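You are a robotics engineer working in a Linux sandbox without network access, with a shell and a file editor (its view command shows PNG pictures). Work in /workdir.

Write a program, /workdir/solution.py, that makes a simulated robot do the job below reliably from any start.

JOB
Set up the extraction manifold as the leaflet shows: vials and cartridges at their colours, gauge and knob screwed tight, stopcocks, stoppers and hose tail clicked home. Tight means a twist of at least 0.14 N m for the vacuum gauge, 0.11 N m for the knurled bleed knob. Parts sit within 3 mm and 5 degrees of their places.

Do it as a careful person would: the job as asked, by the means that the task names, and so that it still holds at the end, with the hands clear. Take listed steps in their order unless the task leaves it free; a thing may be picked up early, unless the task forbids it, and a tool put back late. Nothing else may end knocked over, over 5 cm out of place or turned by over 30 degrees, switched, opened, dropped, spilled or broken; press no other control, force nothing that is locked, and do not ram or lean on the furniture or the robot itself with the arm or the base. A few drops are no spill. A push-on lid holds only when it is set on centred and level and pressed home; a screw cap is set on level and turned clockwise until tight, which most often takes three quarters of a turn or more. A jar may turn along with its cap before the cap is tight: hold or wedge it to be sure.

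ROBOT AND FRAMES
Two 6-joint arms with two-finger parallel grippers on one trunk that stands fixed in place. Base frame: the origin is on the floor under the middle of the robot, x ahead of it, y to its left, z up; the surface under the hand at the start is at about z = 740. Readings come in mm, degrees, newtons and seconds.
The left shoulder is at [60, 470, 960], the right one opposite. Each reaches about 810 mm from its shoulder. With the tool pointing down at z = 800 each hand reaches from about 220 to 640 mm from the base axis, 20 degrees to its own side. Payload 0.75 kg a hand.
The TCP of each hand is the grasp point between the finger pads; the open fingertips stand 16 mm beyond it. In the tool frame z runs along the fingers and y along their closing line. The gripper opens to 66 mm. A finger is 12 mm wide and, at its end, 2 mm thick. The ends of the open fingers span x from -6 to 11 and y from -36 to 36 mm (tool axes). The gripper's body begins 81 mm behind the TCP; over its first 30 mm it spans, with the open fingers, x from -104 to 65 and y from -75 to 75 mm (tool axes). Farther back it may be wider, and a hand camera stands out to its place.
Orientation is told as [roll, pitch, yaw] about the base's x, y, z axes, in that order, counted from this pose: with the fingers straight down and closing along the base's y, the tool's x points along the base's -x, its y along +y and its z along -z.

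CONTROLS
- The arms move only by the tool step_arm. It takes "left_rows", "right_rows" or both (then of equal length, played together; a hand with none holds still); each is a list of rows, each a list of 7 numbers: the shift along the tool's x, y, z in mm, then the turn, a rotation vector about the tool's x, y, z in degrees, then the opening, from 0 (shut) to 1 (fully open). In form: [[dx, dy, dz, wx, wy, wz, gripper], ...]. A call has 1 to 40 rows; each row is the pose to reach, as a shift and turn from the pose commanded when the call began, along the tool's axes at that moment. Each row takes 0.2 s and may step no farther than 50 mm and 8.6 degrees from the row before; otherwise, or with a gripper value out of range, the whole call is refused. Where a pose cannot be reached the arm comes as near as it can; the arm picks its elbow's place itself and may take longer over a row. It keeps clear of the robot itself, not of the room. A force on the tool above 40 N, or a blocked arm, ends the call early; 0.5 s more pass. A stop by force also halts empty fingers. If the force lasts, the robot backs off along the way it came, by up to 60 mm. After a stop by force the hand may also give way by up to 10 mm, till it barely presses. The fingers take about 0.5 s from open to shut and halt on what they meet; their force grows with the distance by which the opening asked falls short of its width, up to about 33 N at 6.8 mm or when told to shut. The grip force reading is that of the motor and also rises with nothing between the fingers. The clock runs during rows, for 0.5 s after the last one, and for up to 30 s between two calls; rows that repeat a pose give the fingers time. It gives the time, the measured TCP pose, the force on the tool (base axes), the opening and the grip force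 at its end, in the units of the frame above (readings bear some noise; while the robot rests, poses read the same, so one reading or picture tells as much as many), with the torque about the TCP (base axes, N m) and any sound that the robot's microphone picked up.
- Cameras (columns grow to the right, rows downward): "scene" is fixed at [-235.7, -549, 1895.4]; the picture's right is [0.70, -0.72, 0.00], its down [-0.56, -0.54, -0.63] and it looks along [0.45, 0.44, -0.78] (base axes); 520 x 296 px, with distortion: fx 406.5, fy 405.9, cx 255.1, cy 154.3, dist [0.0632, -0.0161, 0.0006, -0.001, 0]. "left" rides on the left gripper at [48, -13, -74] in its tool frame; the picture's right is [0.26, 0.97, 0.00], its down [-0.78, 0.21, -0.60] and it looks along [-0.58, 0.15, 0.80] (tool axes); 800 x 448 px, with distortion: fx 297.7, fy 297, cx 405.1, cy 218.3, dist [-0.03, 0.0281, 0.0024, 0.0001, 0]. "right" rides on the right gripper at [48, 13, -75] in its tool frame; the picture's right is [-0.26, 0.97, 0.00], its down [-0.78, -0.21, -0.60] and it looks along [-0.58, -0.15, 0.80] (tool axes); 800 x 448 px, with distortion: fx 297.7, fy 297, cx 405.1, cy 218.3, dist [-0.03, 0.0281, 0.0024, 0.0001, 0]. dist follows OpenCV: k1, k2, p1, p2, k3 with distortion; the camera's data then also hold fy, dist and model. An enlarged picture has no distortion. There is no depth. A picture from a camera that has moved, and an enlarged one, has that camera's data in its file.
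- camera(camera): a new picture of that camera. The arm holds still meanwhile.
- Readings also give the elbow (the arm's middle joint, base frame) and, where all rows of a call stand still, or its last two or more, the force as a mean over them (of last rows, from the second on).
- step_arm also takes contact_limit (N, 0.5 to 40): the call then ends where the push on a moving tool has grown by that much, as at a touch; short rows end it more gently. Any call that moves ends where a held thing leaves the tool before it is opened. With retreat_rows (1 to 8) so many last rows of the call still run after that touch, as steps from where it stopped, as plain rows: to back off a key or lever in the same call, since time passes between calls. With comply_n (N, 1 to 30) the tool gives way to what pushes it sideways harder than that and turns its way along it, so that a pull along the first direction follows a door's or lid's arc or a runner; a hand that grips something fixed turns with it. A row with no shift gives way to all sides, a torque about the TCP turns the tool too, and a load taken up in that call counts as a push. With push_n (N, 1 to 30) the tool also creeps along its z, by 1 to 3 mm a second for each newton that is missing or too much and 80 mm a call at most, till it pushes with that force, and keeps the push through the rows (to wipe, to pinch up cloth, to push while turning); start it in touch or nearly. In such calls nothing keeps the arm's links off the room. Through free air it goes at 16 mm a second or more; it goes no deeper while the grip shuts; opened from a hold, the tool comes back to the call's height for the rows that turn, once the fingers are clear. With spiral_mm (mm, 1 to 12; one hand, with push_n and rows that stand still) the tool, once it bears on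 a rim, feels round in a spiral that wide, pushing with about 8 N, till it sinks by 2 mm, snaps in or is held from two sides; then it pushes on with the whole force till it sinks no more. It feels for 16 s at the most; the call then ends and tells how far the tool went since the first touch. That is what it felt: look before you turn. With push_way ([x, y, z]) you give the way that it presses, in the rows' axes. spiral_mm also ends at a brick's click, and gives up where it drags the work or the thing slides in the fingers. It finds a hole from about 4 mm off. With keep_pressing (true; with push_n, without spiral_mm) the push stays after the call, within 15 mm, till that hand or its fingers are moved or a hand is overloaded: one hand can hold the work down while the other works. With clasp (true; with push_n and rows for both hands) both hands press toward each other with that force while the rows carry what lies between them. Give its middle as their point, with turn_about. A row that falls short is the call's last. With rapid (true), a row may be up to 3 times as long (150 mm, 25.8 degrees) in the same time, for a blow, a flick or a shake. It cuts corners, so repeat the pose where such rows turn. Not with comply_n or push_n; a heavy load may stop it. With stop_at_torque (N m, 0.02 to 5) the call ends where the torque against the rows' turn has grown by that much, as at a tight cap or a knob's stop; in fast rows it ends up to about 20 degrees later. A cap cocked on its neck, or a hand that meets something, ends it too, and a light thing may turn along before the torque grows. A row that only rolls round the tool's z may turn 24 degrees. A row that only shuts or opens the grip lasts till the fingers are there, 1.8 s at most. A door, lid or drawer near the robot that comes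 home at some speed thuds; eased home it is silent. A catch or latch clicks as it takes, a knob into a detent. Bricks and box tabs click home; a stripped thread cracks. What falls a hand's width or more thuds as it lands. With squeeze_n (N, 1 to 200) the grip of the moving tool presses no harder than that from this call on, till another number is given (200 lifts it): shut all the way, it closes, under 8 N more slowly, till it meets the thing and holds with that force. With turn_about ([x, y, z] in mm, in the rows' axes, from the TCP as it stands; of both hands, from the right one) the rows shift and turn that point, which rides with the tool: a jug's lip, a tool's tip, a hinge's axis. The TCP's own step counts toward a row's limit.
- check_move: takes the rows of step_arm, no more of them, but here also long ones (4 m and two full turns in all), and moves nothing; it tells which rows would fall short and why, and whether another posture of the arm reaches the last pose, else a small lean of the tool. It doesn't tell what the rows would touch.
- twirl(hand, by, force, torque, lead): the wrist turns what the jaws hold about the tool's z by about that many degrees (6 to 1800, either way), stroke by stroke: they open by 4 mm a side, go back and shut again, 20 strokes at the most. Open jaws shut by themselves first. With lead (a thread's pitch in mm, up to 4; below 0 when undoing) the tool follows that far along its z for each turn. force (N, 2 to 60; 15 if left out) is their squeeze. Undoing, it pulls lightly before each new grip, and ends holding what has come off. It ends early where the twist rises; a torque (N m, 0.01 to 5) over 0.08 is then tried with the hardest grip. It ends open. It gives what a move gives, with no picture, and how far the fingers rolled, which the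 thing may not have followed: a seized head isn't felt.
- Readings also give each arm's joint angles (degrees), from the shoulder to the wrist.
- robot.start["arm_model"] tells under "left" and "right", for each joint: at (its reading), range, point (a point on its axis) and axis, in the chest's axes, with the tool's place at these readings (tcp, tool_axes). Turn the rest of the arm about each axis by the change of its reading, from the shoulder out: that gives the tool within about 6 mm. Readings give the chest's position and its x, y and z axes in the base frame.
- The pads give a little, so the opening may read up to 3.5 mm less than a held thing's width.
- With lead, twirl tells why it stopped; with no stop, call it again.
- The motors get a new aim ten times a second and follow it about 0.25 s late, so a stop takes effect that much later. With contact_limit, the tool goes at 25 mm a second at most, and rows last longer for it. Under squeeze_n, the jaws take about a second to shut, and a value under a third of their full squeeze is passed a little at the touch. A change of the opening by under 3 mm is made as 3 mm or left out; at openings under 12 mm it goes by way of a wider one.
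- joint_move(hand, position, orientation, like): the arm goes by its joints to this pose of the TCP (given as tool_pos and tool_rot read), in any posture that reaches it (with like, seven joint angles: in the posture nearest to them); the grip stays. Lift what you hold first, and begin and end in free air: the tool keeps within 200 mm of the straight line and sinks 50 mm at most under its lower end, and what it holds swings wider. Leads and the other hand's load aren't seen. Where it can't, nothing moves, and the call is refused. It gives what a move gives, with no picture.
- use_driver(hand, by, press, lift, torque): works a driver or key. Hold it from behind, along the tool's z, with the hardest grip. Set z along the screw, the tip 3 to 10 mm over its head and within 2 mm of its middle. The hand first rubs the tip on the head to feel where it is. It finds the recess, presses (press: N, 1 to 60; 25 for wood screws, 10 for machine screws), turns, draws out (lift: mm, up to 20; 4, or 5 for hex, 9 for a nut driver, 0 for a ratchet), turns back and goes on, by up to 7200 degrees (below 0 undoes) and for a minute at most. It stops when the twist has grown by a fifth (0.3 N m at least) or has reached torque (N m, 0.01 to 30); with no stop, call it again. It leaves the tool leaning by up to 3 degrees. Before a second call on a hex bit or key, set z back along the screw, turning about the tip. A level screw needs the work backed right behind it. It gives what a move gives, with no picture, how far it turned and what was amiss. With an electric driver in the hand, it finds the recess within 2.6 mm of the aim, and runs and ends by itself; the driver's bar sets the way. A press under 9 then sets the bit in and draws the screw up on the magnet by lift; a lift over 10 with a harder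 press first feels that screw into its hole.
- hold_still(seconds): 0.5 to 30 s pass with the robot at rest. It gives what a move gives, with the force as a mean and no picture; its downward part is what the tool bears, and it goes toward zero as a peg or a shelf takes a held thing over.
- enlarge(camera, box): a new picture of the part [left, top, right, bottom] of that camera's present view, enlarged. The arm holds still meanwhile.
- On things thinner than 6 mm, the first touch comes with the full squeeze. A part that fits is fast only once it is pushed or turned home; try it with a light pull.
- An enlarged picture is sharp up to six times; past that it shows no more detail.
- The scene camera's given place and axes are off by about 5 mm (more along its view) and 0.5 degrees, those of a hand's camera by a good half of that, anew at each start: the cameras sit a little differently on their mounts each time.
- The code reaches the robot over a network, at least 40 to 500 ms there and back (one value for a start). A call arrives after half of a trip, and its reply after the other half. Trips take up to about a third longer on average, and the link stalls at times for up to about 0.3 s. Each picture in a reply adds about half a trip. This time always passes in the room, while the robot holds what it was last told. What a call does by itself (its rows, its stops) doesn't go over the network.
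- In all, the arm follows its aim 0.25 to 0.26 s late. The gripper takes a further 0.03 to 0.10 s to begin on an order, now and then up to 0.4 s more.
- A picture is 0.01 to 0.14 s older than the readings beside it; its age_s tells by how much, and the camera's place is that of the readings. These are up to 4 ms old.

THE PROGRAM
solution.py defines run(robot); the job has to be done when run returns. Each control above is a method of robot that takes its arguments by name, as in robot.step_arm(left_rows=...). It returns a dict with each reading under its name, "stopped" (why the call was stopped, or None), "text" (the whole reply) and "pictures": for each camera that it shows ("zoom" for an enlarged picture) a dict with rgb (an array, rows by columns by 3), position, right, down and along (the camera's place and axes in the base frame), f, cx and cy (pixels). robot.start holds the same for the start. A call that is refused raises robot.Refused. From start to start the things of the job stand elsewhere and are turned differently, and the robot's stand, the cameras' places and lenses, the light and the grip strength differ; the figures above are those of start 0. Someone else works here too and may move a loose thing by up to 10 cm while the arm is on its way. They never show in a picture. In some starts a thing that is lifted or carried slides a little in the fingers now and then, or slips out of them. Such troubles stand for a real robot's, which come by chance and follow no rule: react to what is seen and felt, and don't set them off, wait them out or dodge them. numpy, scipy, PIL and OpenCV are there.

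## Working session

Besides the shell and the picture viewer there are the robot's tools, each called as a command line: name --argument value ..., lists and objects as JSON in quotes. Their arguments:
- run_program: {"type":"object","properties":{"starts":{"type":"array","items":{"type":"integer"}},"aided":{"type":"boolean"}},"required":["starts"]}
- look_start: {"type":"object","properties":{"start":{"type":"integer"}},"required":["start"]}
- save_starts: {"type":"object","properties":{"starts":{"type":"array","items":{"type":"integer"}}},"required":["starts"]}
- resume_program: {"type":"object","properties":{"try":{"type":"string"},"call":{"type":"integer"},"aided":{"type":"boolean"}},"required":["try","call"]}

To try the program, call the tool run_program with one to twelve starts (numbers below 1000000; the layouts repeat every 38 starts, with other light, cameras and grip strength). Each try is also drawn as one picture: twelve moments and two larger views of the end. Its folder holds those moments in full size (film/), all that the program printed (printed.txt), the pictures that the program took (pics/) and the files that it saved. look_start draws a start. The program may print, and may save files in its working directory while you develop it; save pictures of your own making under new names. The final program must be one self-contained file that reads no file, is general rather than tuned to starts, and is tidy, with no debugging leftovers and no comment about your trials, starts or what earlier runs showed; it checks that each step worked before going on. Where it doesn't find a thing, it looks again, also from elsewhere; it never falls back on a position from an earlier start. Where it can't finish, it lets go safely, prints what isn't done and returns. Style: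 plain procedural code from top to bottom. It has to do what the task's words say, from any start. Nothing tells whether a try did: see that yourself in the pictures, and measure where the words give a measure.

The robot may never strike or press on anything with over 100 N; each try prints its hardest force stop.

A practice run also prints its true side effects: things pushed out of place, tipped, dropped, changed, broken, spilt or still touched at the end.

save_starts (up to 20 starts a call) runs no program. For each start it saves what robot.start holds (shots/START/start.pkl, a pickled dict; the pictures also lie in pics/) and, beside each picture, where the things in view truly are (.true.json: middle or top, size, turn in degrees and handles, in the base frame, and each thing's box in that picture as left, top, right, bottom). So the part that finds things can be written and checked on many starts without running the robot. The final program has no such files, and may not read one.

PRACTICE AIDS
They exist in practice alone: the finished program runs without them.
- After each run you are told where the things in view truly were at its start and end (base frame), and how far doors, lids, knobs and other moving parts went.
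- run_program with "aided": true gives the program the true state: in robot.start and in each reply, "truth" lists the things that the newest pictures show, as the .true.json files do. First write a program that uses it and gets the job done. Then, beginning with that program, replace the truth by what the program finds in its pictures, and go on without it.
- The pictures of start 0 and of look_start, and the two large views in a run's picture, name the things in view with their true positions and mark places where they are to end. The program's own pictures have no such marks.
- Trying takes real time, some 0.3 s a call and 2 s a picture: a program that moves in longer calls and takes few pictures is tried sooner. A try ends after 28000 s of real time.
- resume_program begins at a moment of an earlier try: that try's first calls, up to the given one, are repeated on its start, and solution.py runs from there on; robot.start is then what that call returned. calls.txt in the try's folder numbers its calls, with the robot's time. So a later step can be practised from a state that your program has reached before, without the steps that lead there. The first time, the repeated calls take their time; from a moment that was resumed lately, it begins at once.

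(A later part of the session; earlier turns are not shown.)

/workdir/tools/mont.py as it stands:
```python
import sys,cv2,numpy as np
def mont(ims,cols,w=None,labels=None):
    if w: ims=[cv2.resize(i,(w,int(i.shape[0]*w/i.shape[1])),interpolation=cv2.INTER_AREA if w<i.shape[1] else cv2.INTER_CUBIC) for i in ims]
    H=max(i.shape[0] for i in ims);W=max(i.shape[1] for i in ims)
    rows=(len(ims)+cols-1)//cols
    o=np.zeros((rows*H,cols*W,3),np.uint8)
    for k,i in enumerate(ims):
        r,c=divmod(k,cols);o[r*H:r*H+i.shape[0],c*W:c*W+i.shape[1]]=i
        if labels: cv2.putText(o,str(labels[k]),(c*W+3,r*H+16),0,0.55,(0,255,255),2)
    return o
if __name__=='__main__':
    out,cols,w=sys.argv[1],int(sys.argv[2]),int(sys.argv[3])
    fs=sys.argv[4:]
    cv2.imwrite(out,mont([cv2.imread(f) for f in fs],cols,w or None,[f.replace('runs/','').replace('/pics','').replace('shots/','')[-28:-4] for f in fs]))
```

View /workdir/v/a.png

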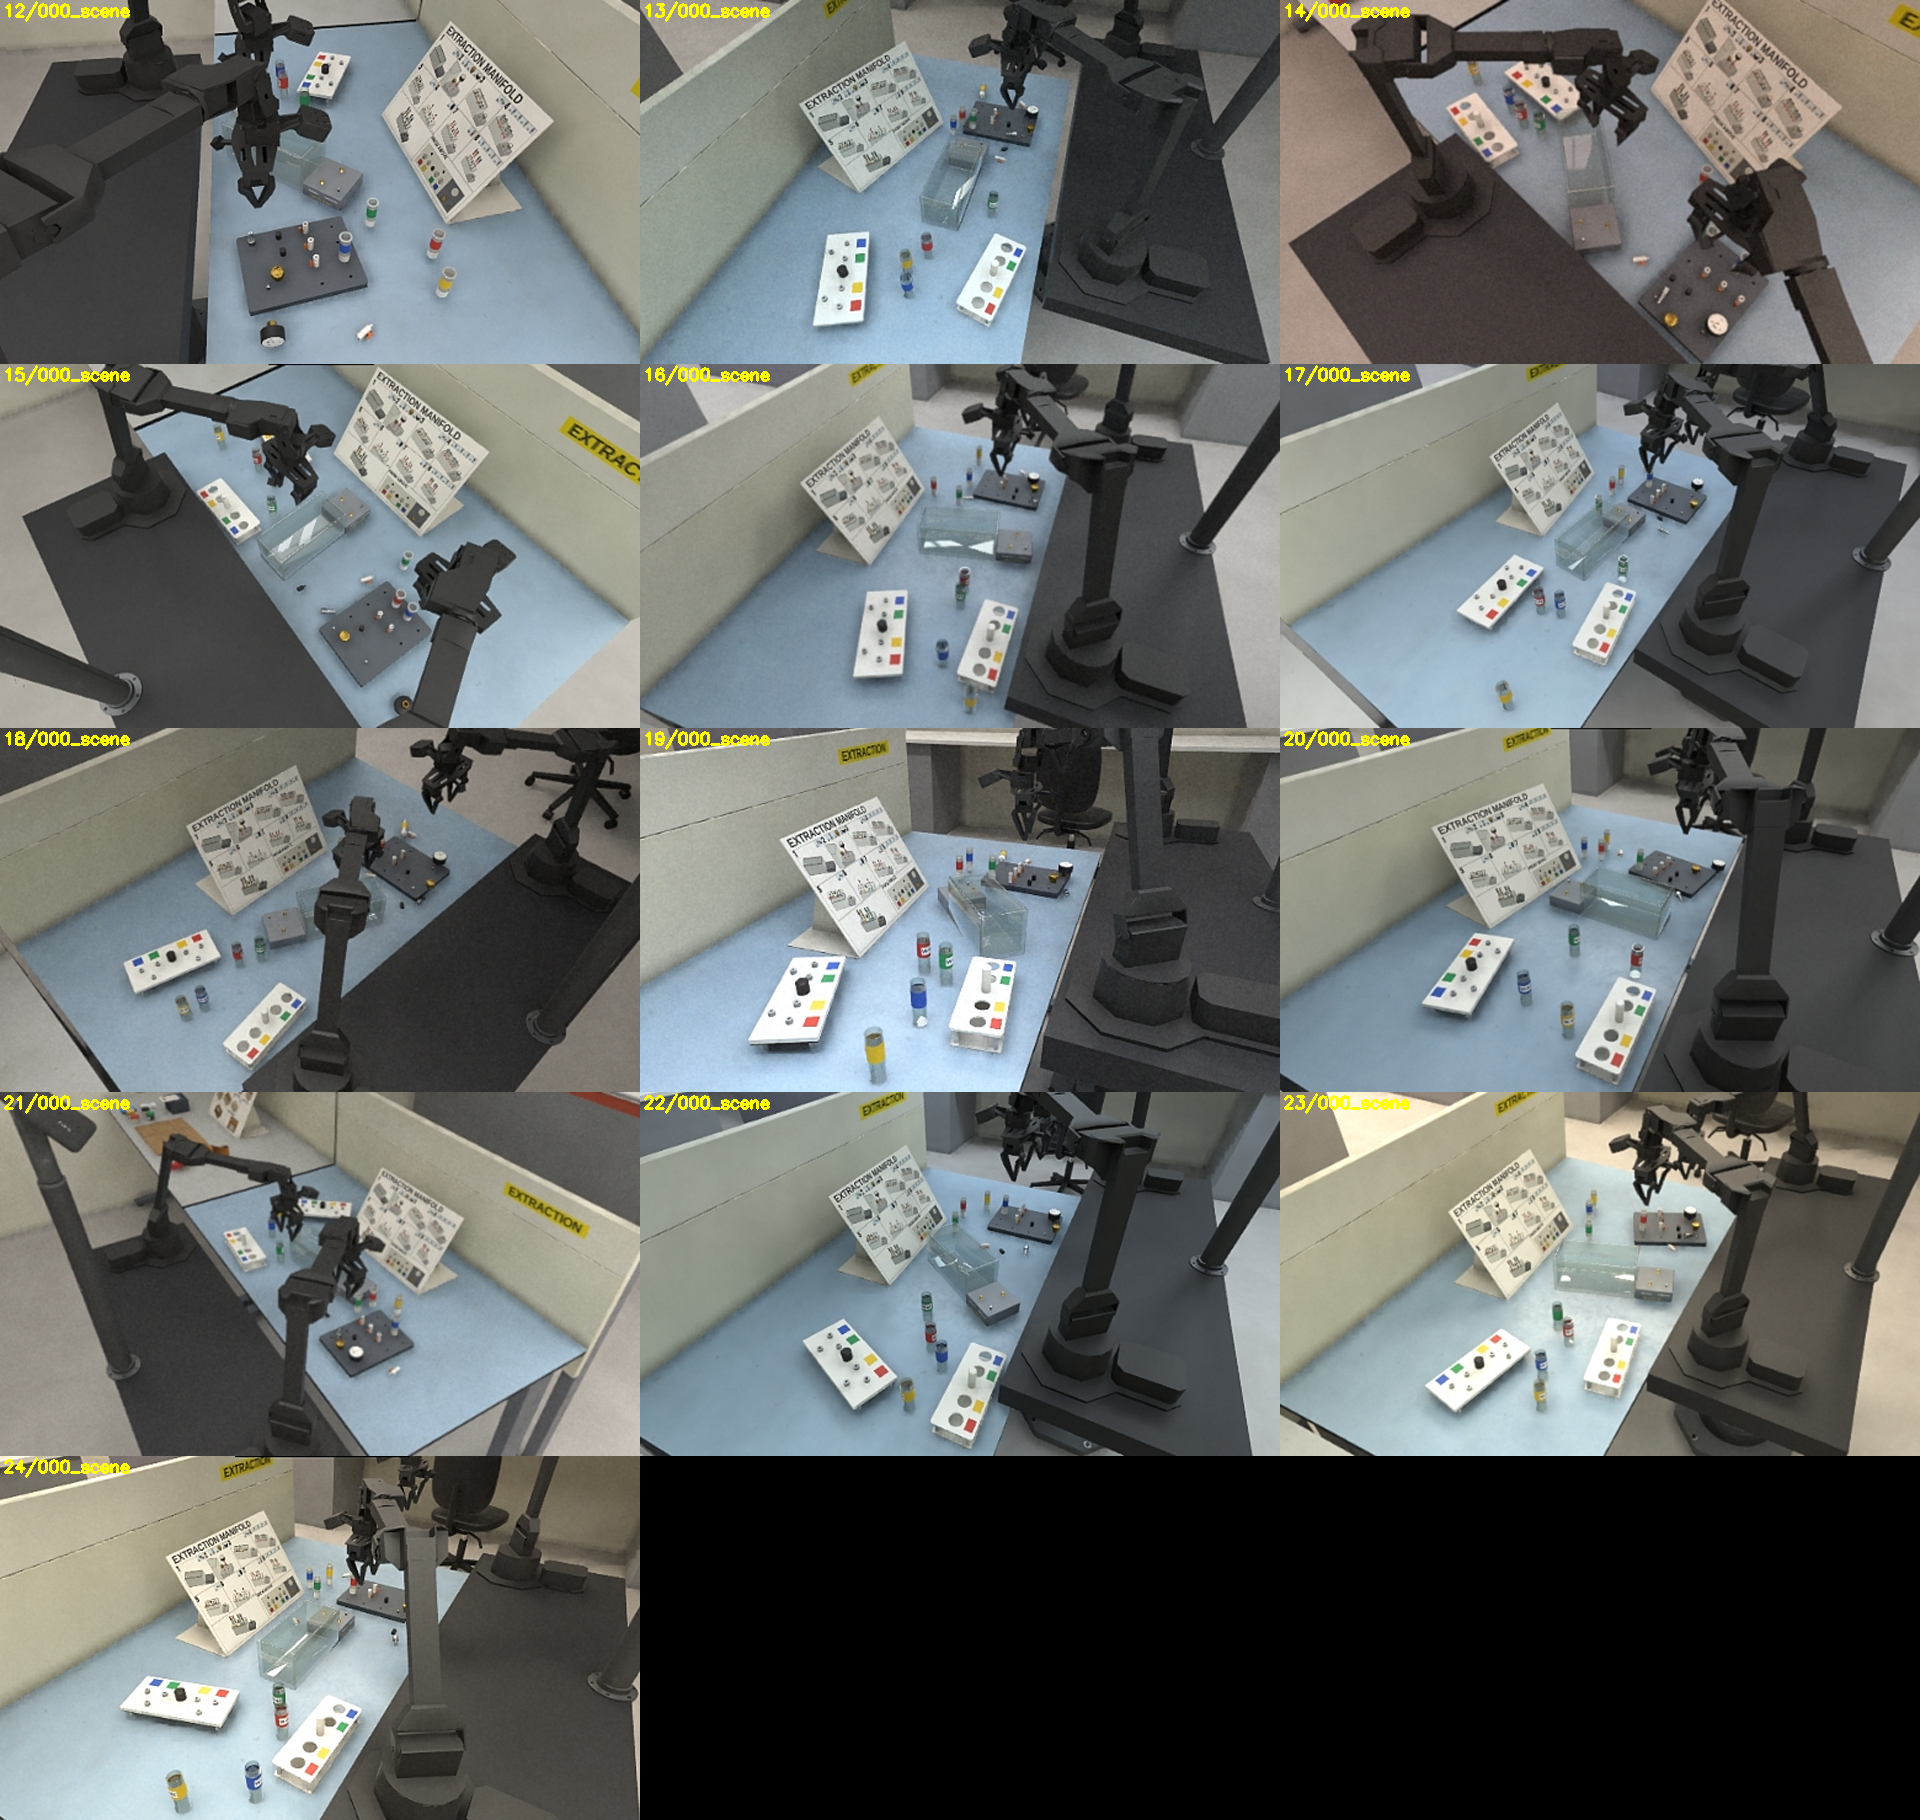

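```bash
cd /workdir; cat > tools/dev.py <<'E'
import numpy as np, pickle, time, cv2
from scipy.spatial.transform import Rotation as Rot
R0=np.diag([-1.,1,-1])
def rpy2R(r): return Rot.from_euler('xyz',r,degrees=True).as_matrix()@R0
def R2rpy(R): return Rot.from_matrix(R@R0).as_euler('xyz',degrees=True)
def rv(v): return Rot.from_rotvec(v,degrees=True).as_matrix()
def vr(R): return Rot.from_matrix(R).as_rotvec(degrees=True)
LOG=[]
class Rec:
    def __init__(s,robot):
        s.r=robot; s.start=robot.start; s.last=robot.start; s.Refused=robot.Refused; s.n=0
        LOG.append(('start',{},robot.start,0))
    def __getattr__(s,k):
        def f(**kw):
            t=time.time(); r=getattr(s.r,k)(**kw)
            if 'left_tool_pos' in r: s.last=r
            LOG.append((k,kw,r,time.time()-t)); return r
        return f
def save(): pickle.dump(LOG,open('log.pkl','wb'))
def brief(r,h):
    return ' '.join(f"{k.replace(h+'_','')}={r[k]}" for k in ('time_s',h+'_tool_pos',h+'_tool_rot',h+'_contact_force',h+'_torque',h+'_width',h+'_grasp_force','stopped') if k in r)+''.join(f' {k}={v}' for k,v in r.items() if not k.startswith(('left_','right_','chest','text','pictures','truth','time_s','stopped')))
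def zoom(robot,h,P,pic,k=4):
    d=np.array(P)-pic['position']; u=pic['cx']+pic['f']*(d@pic['right'])/(d@pic['along']); v=pic['cy']+pic['f']*(d@pic['down'])/(d@pic['along'])
    w,hh=800/k,448/k
    l=int(np.clip(u-w/2,0,800-w)); t=int(np.clip(v-hh/2,0,448-hh))
    return robot.enlarge(camera=h,box=[l,t,int(l+w),int(t+hh)])
E
cat > solution.py <<'E'
import sys; sys.path.insert(0,'/workdir/tools')
from dev import *
def run(robot):
    robot=Rec(robot)
    def view(h,p,o,zs=()):
        try: r=robot.joint_move(hand=h,position=p,orientation=o)
        except robot.Refused as e: print('refused',p,o,e); return
        r=robot.hold_still(seconds=1)
        print(p,o,brief(r,h),r[h+'_joint angles'])
        pic=robot.camera(camera=h)['pictures'][h]
        for b in zs: robot.enlarge(camera=h,box=b)
    Z=[[200,0,600,224]]
    # tray
    for p,o in [([380,-150,900],[0,0,0]),([380,-150,900],[0,30,0]),([380,-150,900],[0,0,60]),([380,-150,900],[0,0,-60]),([330,-150,870],[0,-20,0]),([330,-150,870],[0,0,140]),([300,-200,850],[0,0,-120]),([330,-200,960],[0,30,20]),([330,-250,900],[0,-20,50])]:
        view('right',p,o,Z)
    robot.joint_move(hand='right',position=[250,-350,1000],orientation=[0,0,0])
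    for p,o in [([300,520,950],[0,0,0]),([300,520,950],[0,30,0]),([300,520,920],[0,0,90]),([300,520,920],[0,0,-90]),([580,540,950],[0,0,0]),([580,540,900],[0,0,-60]),([580,540,900],[0,0,60]),([560,540,900],[0,-20,0]),([560,540,950],[0,25,0]),([490,300,900],[0,0,0]),([490,300,900],[0,0,-110]),([490,300,900],[0,25,-40]),([420,180,960],[0,0,-40])]:
        view('left',p,o,Z)
    save()
    print([(k,round(t,2)) for k,_,_,t in LOG])
E
```

```text
(no output)
```

run_program --starts '[0]' --aided true

```text
start 0: the program ran to its end; ended at 107 s after 86 calls; force stops 0; side effects: none; picture: runs/005_start0/film.png
truly, at the start (base frame, mm): glass manifold chamber middle [436.0, 187.0, 797.0], turned 65.0 degrees; vial carrier middle [283.0, 522.0, 788.0], turned -91.0 degrees; manifold cover middle [618.0, 541.0, 772.0], turned -147.0 degrees; red collection vial middle [382.0, 501.0, 786.0], turned 145.0 degrees; red extraction cartridge middle [442.0, -133.0, 790.0], turned -95.0 degrees; yellow collection vial middle [409.0, 657.0, 786.0], turned 171.0 degrees; yellow extraction cartridge middle [667.0, -170.0, 782.0], turned 42.0 degrees; green collection vial middle [391.0, 412.0, 786.0], turned -88.0 degrees; green extraction cartridge middle [544.0, -97.0, 782.0], turned -31.0 degrees; blue collection vial middle [448.0, 540.0, 786.0], turned -27.0 degrees; blue extraction cartridge middle [535.0, -164.0, 782.0], turned -137.0 degrees; stopcock middle [382.0, -84.0, 769.0], turned -95.0 degrees; stopcock middle [378.0, -127.0, 769.0], turned -95.0 degrees; stopcock middle [375.0, -171.0, 769.0], turned -95.0 degrees; stopcock middle [556.0, -351.0, 745.0], turned -31.0 degrees; port stopper middle [326.0, -79.0, 763.0], turned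 -95.0 degrees
truly, at the end (base frame, mm): glass manifold chamber middle [436.0, 187.0, 797.0], turned 65.0 degrees; vial carrier middle [283.0, 522.0, 788.0], turned -91.0 degrees; manifold cover middle [618.0, 541.0, 772.0], turned -147.0 degrees; red collection vial middle [382.0, 501.0, 786.0], turned 145.0 degrees; red extraction cartridge middle [442.0, -133.0, 790.0], turned -95.0 degrees; yellow collection vial middle [409.0, 657.0, 786.0], turned 171.0 degrees; yellow extraction cartridge middle [667.0, -170.0, 782.0], turned 42.0 degrees; green collection vial middle [391.0, 412.0, 786.0], turned -88.0 degrees; green extraction cartridge middle [544.0, -97.0, 782.0], turned -31.0 degrees; blue collection vial middle [448.0, 540.0, 786.0], turned -27.0 degrees; blue extraction cartridge middle [535.0, -164.0, 782.0], turned -137.0 degrees; stopcock middle [382.0, -84.0, 769.0], turned -95.0 degrees; stopcock middle [378.0, -127.0, 769.0], turned -95.0 degrees; stopcock middle [375.0, -171.0, 769.0], turned -95.0 degrees; stopcock middle [556.0, -351.0, 745.0], turned -31.0 degrees; port stopper middle [326.0, -79.0, 763.0], turned -95.0 degrees
1.3, 25.5, 0.0, 86.0, 0.3, 69.3, 21.0]
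[490, 300, 900] [0, 0, -110] time_s=97.3 tool_pos=[488.3, 300.9, 895.0] tool_rot=[-0.7, 0.1, -109.7] contact_force=[-0.1, 0.3, 3.2] torque=[0.08, 0.32, 0.02] width=65.9 grasp_force=0.0 stopped=None [21.6, 25.7, 0.0, 85.8, -0.2, 69.2, -88.1]
[490, 300, 900] [0, 25, -40] time_s=102.0 tool_pos=[488.9, 301.9, 894.7] tool_rot=[-0.5, 25.7, -40.2] contact_force=[-15.7, 7.9, -1.8] torque=[-0.25, -0.27, -0.08] width=65.9 grasp_force=0.1 stopped=None [24.2, 43.7, 0.0, 58.1, -6.6, 103.2, -16.0]
[420, 180, 960] [0, 0, -40] time_s=106.3 tool_pos=[420.4, 182.0, 939.7] tool_rot=[0.1, 2.7, -39.9] contact_force=[11.7, -9.8, 0.9] torque=[0.28, 0.19, -0.07] width=65.9 grasp_force=0.1 stopped=None [38.7, 24.5, 0.0, 78.7, -0.1, 79.4, -1.2]
[('start', 0), ('joint_move', 1.82), ('hold_still', 1.7), ('camera', 2.07), ('enlarge', 1.73), ('joint_move', 1.63), ('hold_still', 2.12), ('camera', 1.75), ('enlarge', 1.7), ('joint_move', 1.88), ('hold_still', 1.7), ('camera', 2.2), ('enlarge', 1.63), ('joint_move', 3.08), ('hold_still', 1.71), ('camera', 2.31), ('enlarge', 1.55), ('joint_move', 1.61), ('hold_still', 1.31), ('camera', 1.81), ('enlarge', 1.54), ('joint_move', 3.17), ('hold_still', 1.18), ('camera', 1.87), ('enlarge', 1.58), ('joint_move', 3.76), ('hold_still', 1.78), ('camera', 1.55), ('enlarge', 1.53), ('joint_move', 3.05), ('hold_still', 2.3), ('camera', 1.67), ('enlarge', 1.62), ('joint_move', 2.46), ('hold_still', 2.17), ('camera', 1.76), ('enlarge', 1.55), ('joint_move', 1.78), ('joint_move', 2.13), ('hold_still', 1.98), ('camera', 2.17), ('enlarge', 1.52), ('joint_move', 1.32), ('hold_still', 1.11), ('camera', 2.17), ('enlarge', 1.43), ('joint_move', 2.03), ('hold_still', 1.1), ('camera', 1.61), ('enlarge', 1.64), ('joint_move', 2.73), ('hold_still', 1.07), ('camera', 2.05), ('enlarge',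 1.49), ('joint_move', 1.99), ('hold_still', 1.12), ('camera', 2.09), ('enlarge', 1.32), ('joint_move', 1.53), ('hold_still', 1.09), ('camera', 1.49), ('enlarge', 1.24), ('joint_move', 2.85), ('hold_still', 1.55), ('camera', 1.66), ('enlarge', 1.26), ('joint_move', 1.76), ('hold_still', 1.01), ('camera', 1.49), ('enlarge', 1.54), ('joint_move', 1.69), ('hold_still', 1.25), ('camera', 1.62), ('enlarge', 1.65), ('joint_move', 1.76), ('hold_still', 1.93), ('camera', 1.87), ('enlarge', 1.52), ('joint_move', 1.71), ('hold_still', 1.34), ('camera', 2.11), ('enlarge', 1.49), ('joint_move', 1.59), ('hold_still', 1.43), ('camera', 1.76), ('enlarge', 1.61)]
```

```bash
cd /workdir; cut -c1-220 runs/005_start0/printed.txt | head -22; ls runs/005_start0/pics | grep png | tr '\n' ' '; python3 tools/mont.py v/a.png 2 0 $(ls runs/005_start0/pics/*zoom.png | head -9) $(ls runs/005_start0/pics/*right.png | sed -n 3p)
```

```text
[380, -150, 900] [0, 0, 0] time_s=3.4 tool_pos=[378.8, -150.1, 897.4] tool_rot=[-0.2, 0.3, 0.0] contact_force=[1.9, 3.3, 4.3] torque=[-0.2, 0.23, 0.0] width=65.9 grasp_force=0.1 stopped=None [45.1, 23.7, 0.0, 88.5, 0.1, 
[380, -150, 900] [0, 30, 0] time_s=7.7 tool_pos=[377.7, -151.7, 894.1] tool_rot=[-1.0, 30.5, -0.5] contact_force=[-11.6, -8.2, 0.0] torque=[0.06, -0.24, -0.09] width=65.9 grasp_force=0.1 stopped=None [37.5, 40.4, 0.0, 65
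[380, -150, 900] [0, 0, 60] time_s=12.1 tool_pos=[378.4, -153.3, 882.0] tool_rot=[0.6, 2.6, 59.8] contact_force=[10.1, 10.1, -1.5] torque=[-0.15, 0.2, -0.06] width=65.9 grasp_force=0.1 stopped=None [44.9, 25.9, 0.0, 88.2
[380, -150, 900] [0, 0, -60] time_s=17.4 tool_pos=[378.1, -152.6, 882.2] tool_rot=[-2.3, -0.6, -59.9] contact_force=[8.8, 8.4, -1.9] torque=[-0.15, 0.21, 0.05] width=65.9 grasp_force=0.0 stopped=None [44.9, 25.7, 0.0, 88
[330, -150, 870] [0, -20, 0] time_s=21.7 tool_pos=[328.4, -153.3, 855.4] tool_rot=[-1.7, -18.8, 0.0] contact_force=[7.4, 9.5, -3.3] torque=[-0.18, 0.14, -0.16] width=65.9 grasp_force=0.1 stopped=None [57.6, 17.1, 0.0, 11
[330, -150, 870] [0, 0, 140] time_s=27.6 tool_pos=[327.4, -153.2, 865.0] tool_rot=[0.8, 0.2, 139.8] contact_force=[-7.6, -7.9, 0.3] torque=[0.16, -0.21, 0.02] width=65.9 grasp_force=0.1 stopped=None [49.9, 20.5, 0.0, 100
[300, -200, 850] [0, 0, -120] time_s=34.7 tool_pos=[297.6, -201.9, 838.7] tool_rot=[-0.6, -1.9, -119.9] contact_force=[6.6, 8.4, -2.6] torque=[-0.2, 0.22, -0.01] width=65.9 grasp_force=0.1 stopped=None [48.4, 15.4, 0.0, 
[330, -200, 960] [0, 30, 20] time_s=40.3 tool_pos=[328.6, -200.7, 955.9] tool_rot=[-0.7, 30.8, 19.6] contact_force=[-7.4, -4.5, 0.2] torque=[-0.08, -0.03, 0.0] width=65.9 grasp_force=0.1 stopped=None [40.0, 26.1, 0.0, 78
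[330, -250, 900] [0, -20, 50] time_s=45.5 tool_pos=[327.2, -250.7, 891.1] tool_rot=[0.7, -18.3, 49.5] contact_force=[7.5, 6.3, -1.3] torque=[-0.08, 0.29, -0.02] width=65.9 grasp_force=0.1 stopped=None [36.7, -2.5, 0.0, 1
[300, 520, 950] [0, 0, 0] time_s=52.4 tool_pos=[299.3, 518.9, 944.2] tool_rot=[-0.2, 1.5, 0.0] contact_force=[9.9, 0.7, 0.5] torque=[-0.08, 0.34, 0.02] width=65.9 grasp_force=0.0 stopped=None [-11.5, -15.9, 0.0, 129.6, -
[300, 520, 950] [0, 30, 0] time_s=56.7 tool_pos=[297.6, 519.5, 947.5] tool_rot=[-0.5, 30.2, -0.3] contact_force=[-8.3, -0.9, -2.4] torque=[-0.03, -0.4, 0.0] width=65.9 grasp_force=0.1 stopped=None [-8.6, 2.9, 0.0, 114.1,
[300, 520, 920] [0, 0, 90] time_s=61.6 tool_pos=[298.6, 519.1, 913.9] tool_rot=[1.6, 0.4, 89.6] contact_force=[10.6, 2.1, -0.3] torque=[-0.04, 0.33, -0.06] width=65.9 grasp_force=0.1 stopped=None [-11.7, -13.0, 0.0, 133.
[300, 520, 920] [0, 0, -90] time_s=67.7 tool_pos=[298.3, 519.7, 914.0] tool_rot=[-1.4, -0.3, -89.8] contact_force=[6.0, -0.1, -3.1] torque=[0.13, 0.0, 0.0] width=65.9 grasp_force=0.2 stopped=None [-11.8, -13.1, 0.0, 133.
[580, 540, 950] [0, 0, 0] time_s=73.0 tool_pos=[577.8, 541.6, 943.5] tool_rot=[-0.1, 0.6, -0.2] contact_force=[-17.9, -1.9, -2.7] torque=[0.13, -0.28, -0.04] width=65.9 grasp_force=0.1 stopped=None [-7.8, 36.4, 0.0, 58.0
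[580, 540, 900] [0, 0, -60] time_s=77.5 tool_pos=[579.0, 540.7, 897.3] tool_rot=[-0.5, 0.0, -59.7] contact_force=[1.5, 0.1, 3.8] torque=[-0.04, 0.3, 0.06] width=65.9 grasp_force=0.0 stopped=None [-7.8, 38.1, 0.0, 63.9, 0
[580, 540, 900] [0, 0, 60] time_s=82.9 tool_pos=[578.0, 540.2, 892.8] tool_rot=[0.6, 0.6, 59.8] contact_force=[-9.4, -1.6, 0.1] torque=[0.1, -0.23, -0.05] width=65.9 grasp_force=0.1 stopped=None [-7.8, 38.4, 0.0, 64.3, 0
[560, 540, 900] [0, -20, 0] time_s=87.5 tool_pos=[556.2, 538.5, 877.5] tool_rot=[-0.4, -17.0, 0.2] contact_force=[14.5, 1.1, -2.5] torque=[-0.06, 0.28, 0.01] width=65.9 grasp_force=0.0 stopped=None [-9.1, 24.4, 0.0, 93.5
refused [560, 540, 950] [0, 25, 0] it found no way there; nothing moved
[490, 300, 900] [0, 0, 0] time_s=92.1 tool_pos=[487.6, 302.2, 895.0] tool_rot=[0.0, 0.8, -0.1] contact_force=[-11.0, 5.2, -1.3] torque=[-0.25, -0.29, 0.0] width=65.9 grasp_force=0.1 stopped=None [21.3, 25.5, 0.0, 86.0, 0
[490, 300, 900] [0, 0, -110] time_s=97.3 tool_pos=[488.3, 300.9, 895.0] tool_rot=[-0.7, 0.1, -109.7] contact_force=[-0.1, 0.3, 3.2] torque=[0.08, 0.32, 0.02] width=65.9 grasp_force=0.0 stopped=None [21.6, 25.7, 0.0, 85.8
[490, 300, 900] [0, 25, -40] time_s=102.0 tool_pos=[488.9, 301.9, 894.7] tool_rot=[-0.5, 25.7, -40.2] contact_force=[-15.7, 7.9, -1.8] torque=[-0.25, -0.27, -0.08] width=65.9 grasp_force=0.1 stopped=None [24.2, 43.7, 0.0
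[420, 180, 960] [0, 0, -40] time_s=106.3 tool_pos=[420.4, 182.0, 939.7] tool_rot=[0.1, 2.7, -39.9] contact_force=[11.7, -9.8, 0.9] torque=[0.28, 0.19, -0.07] width=65.9 grasp_force=0.1 stopped=None [38.7, 24.5, 0.0, 78.7
000_left.png 000_right.png 000_scene.png 003_right.png 004_zoom.png 008_right.png 009_zoom.png 013_right.png 014_zoom.png 018_right.png 019_zoom.png 022_right.png 023_zoom.png 028_right.png 029_zoom.png 033_right.png 034_zoom.png 038_right.png 039_zoom.png 043_right.png 044_zoom.png 049_left.png 050_zoom.png 054_left.png 055_zoom.png 058_left.png 060_zoom.png 064_left.png 065_zoom.png 069_left.png 070_zoom.png 073_left.png 074_zoom.png 078_left.png 079_zoom.png 083_left.png 084_zoom.png 089_left.png 090_zoom.png 094_left.png 095_zoom.png 099_left.png 100_zoom.png 103_left.png 104_zoom.png 
```

View /workdir/v/a.png

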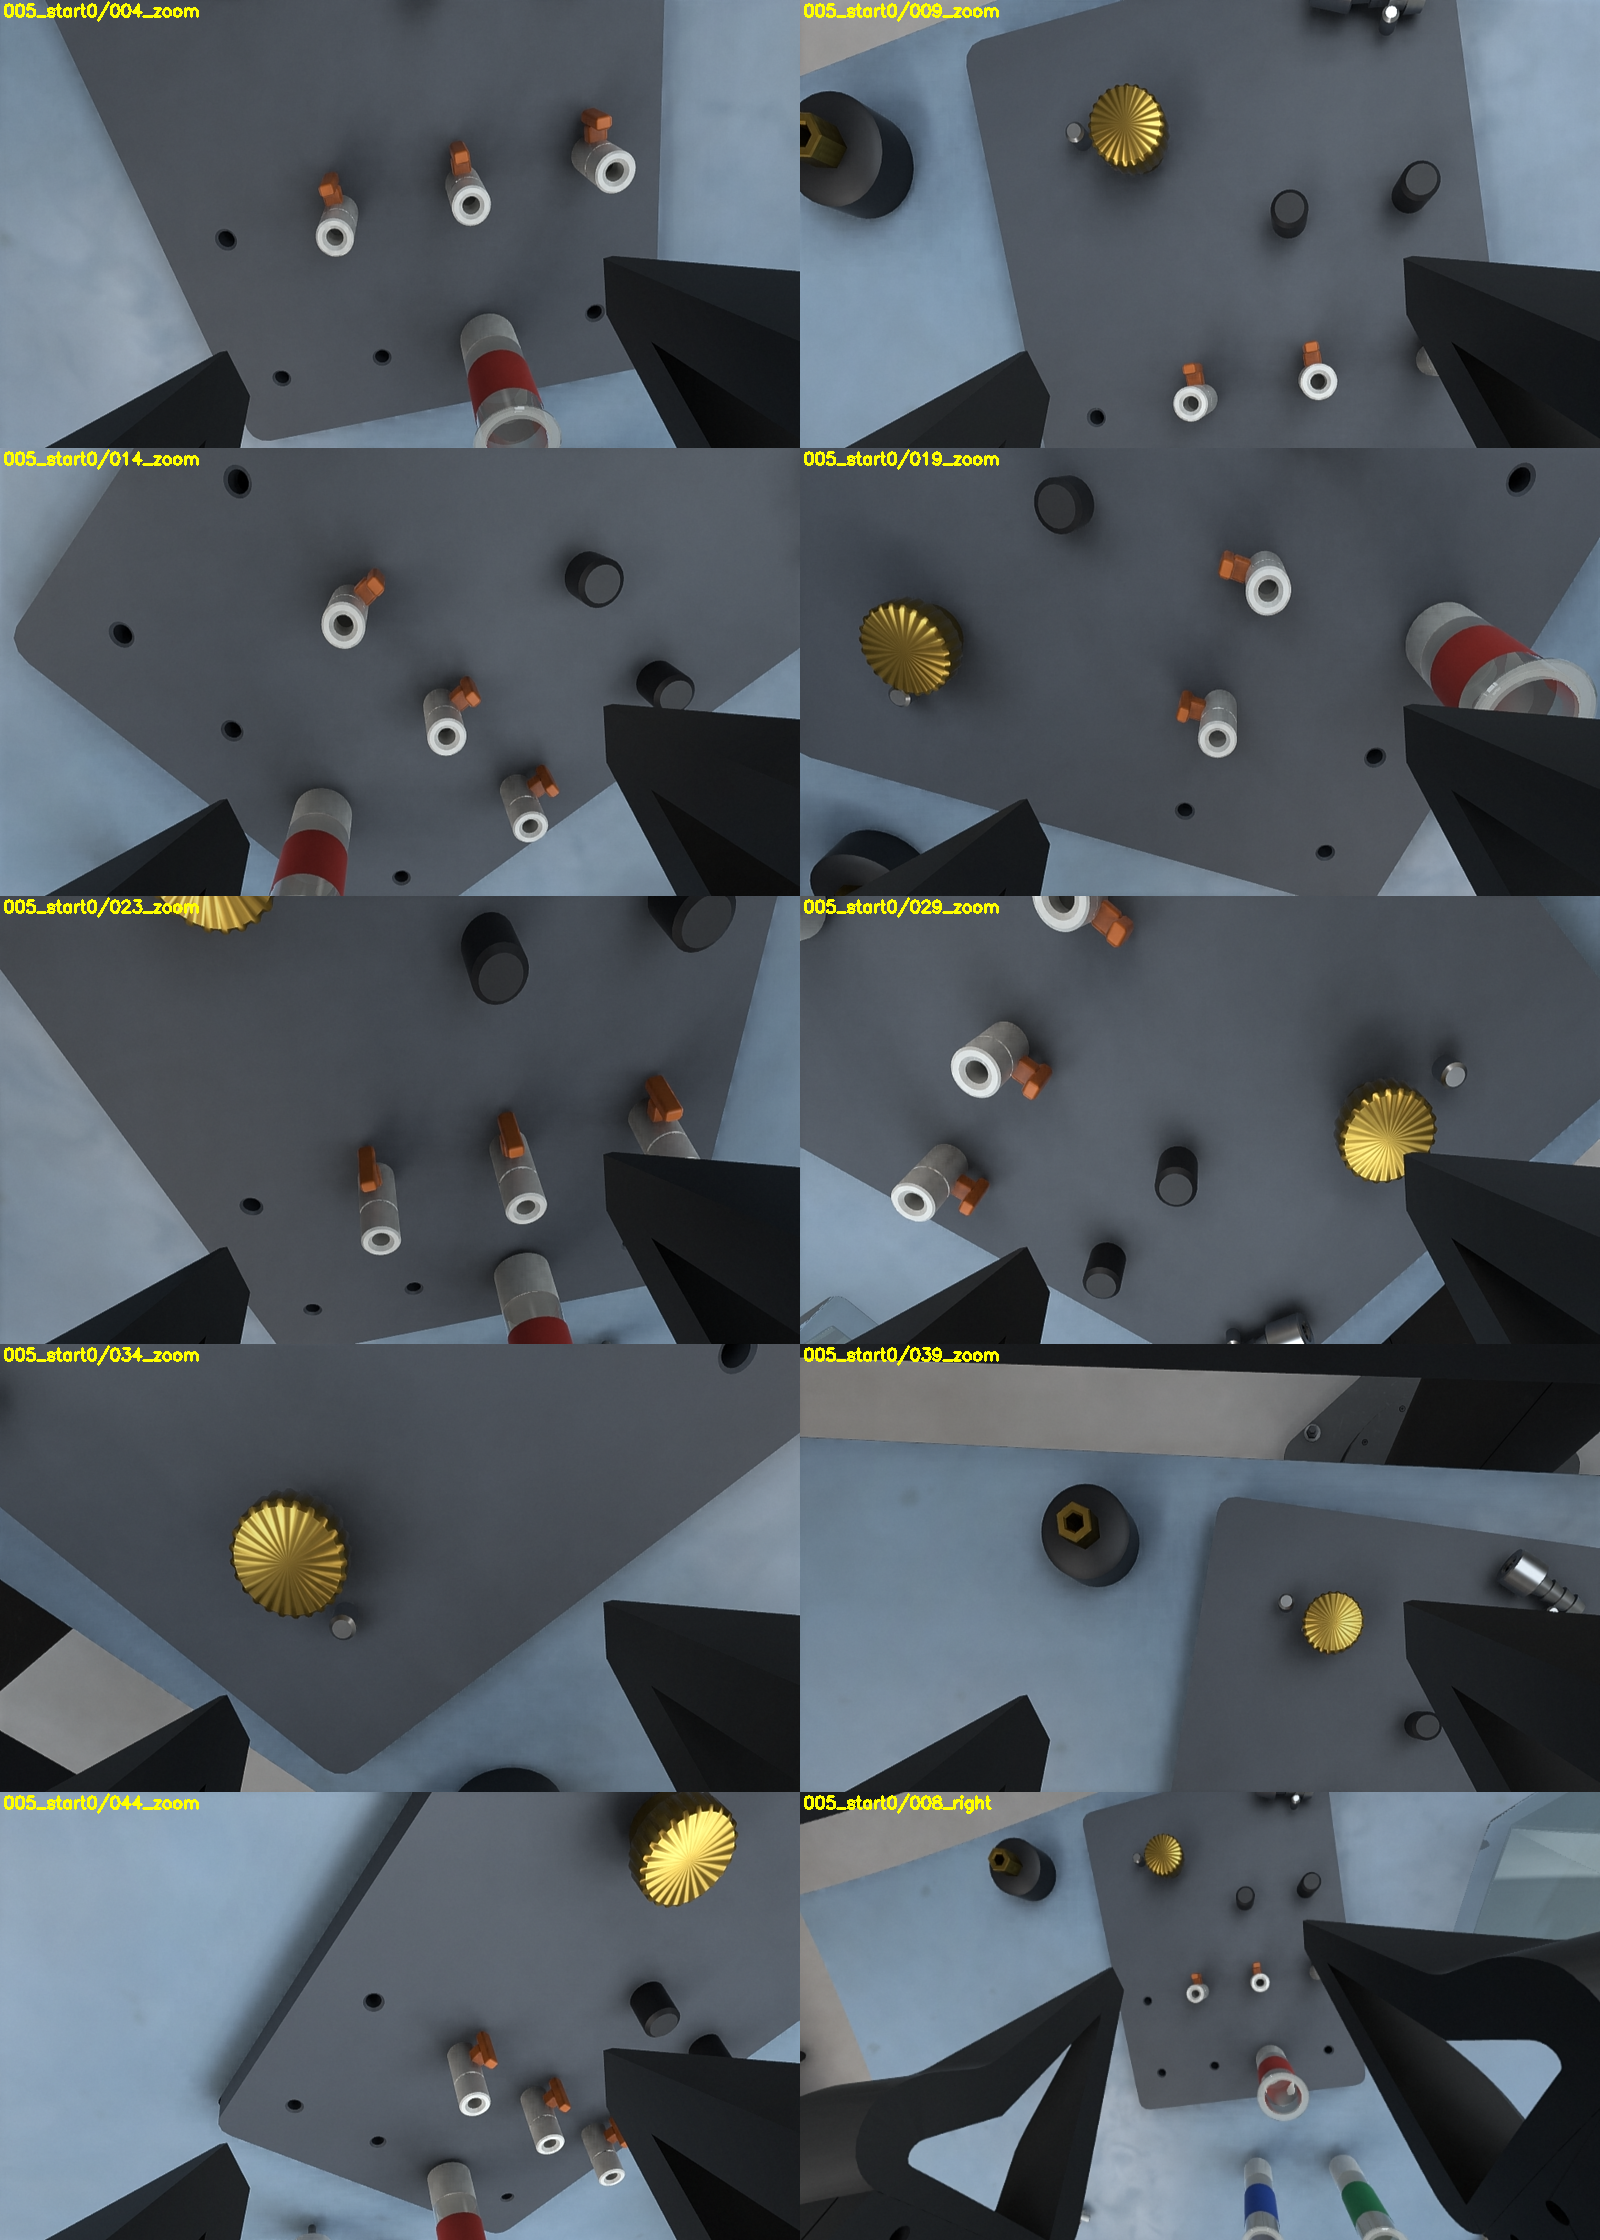

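```bash
cd /workdir; P=runs/005_start0/pics; python3 tools/mont.py v/a.png 2 0 $P/{049_left,054_left,058_left,069_left,078_left,083_left,089_left,094_left,100_zoom,103_left}.png
```

```text
(no output)
```

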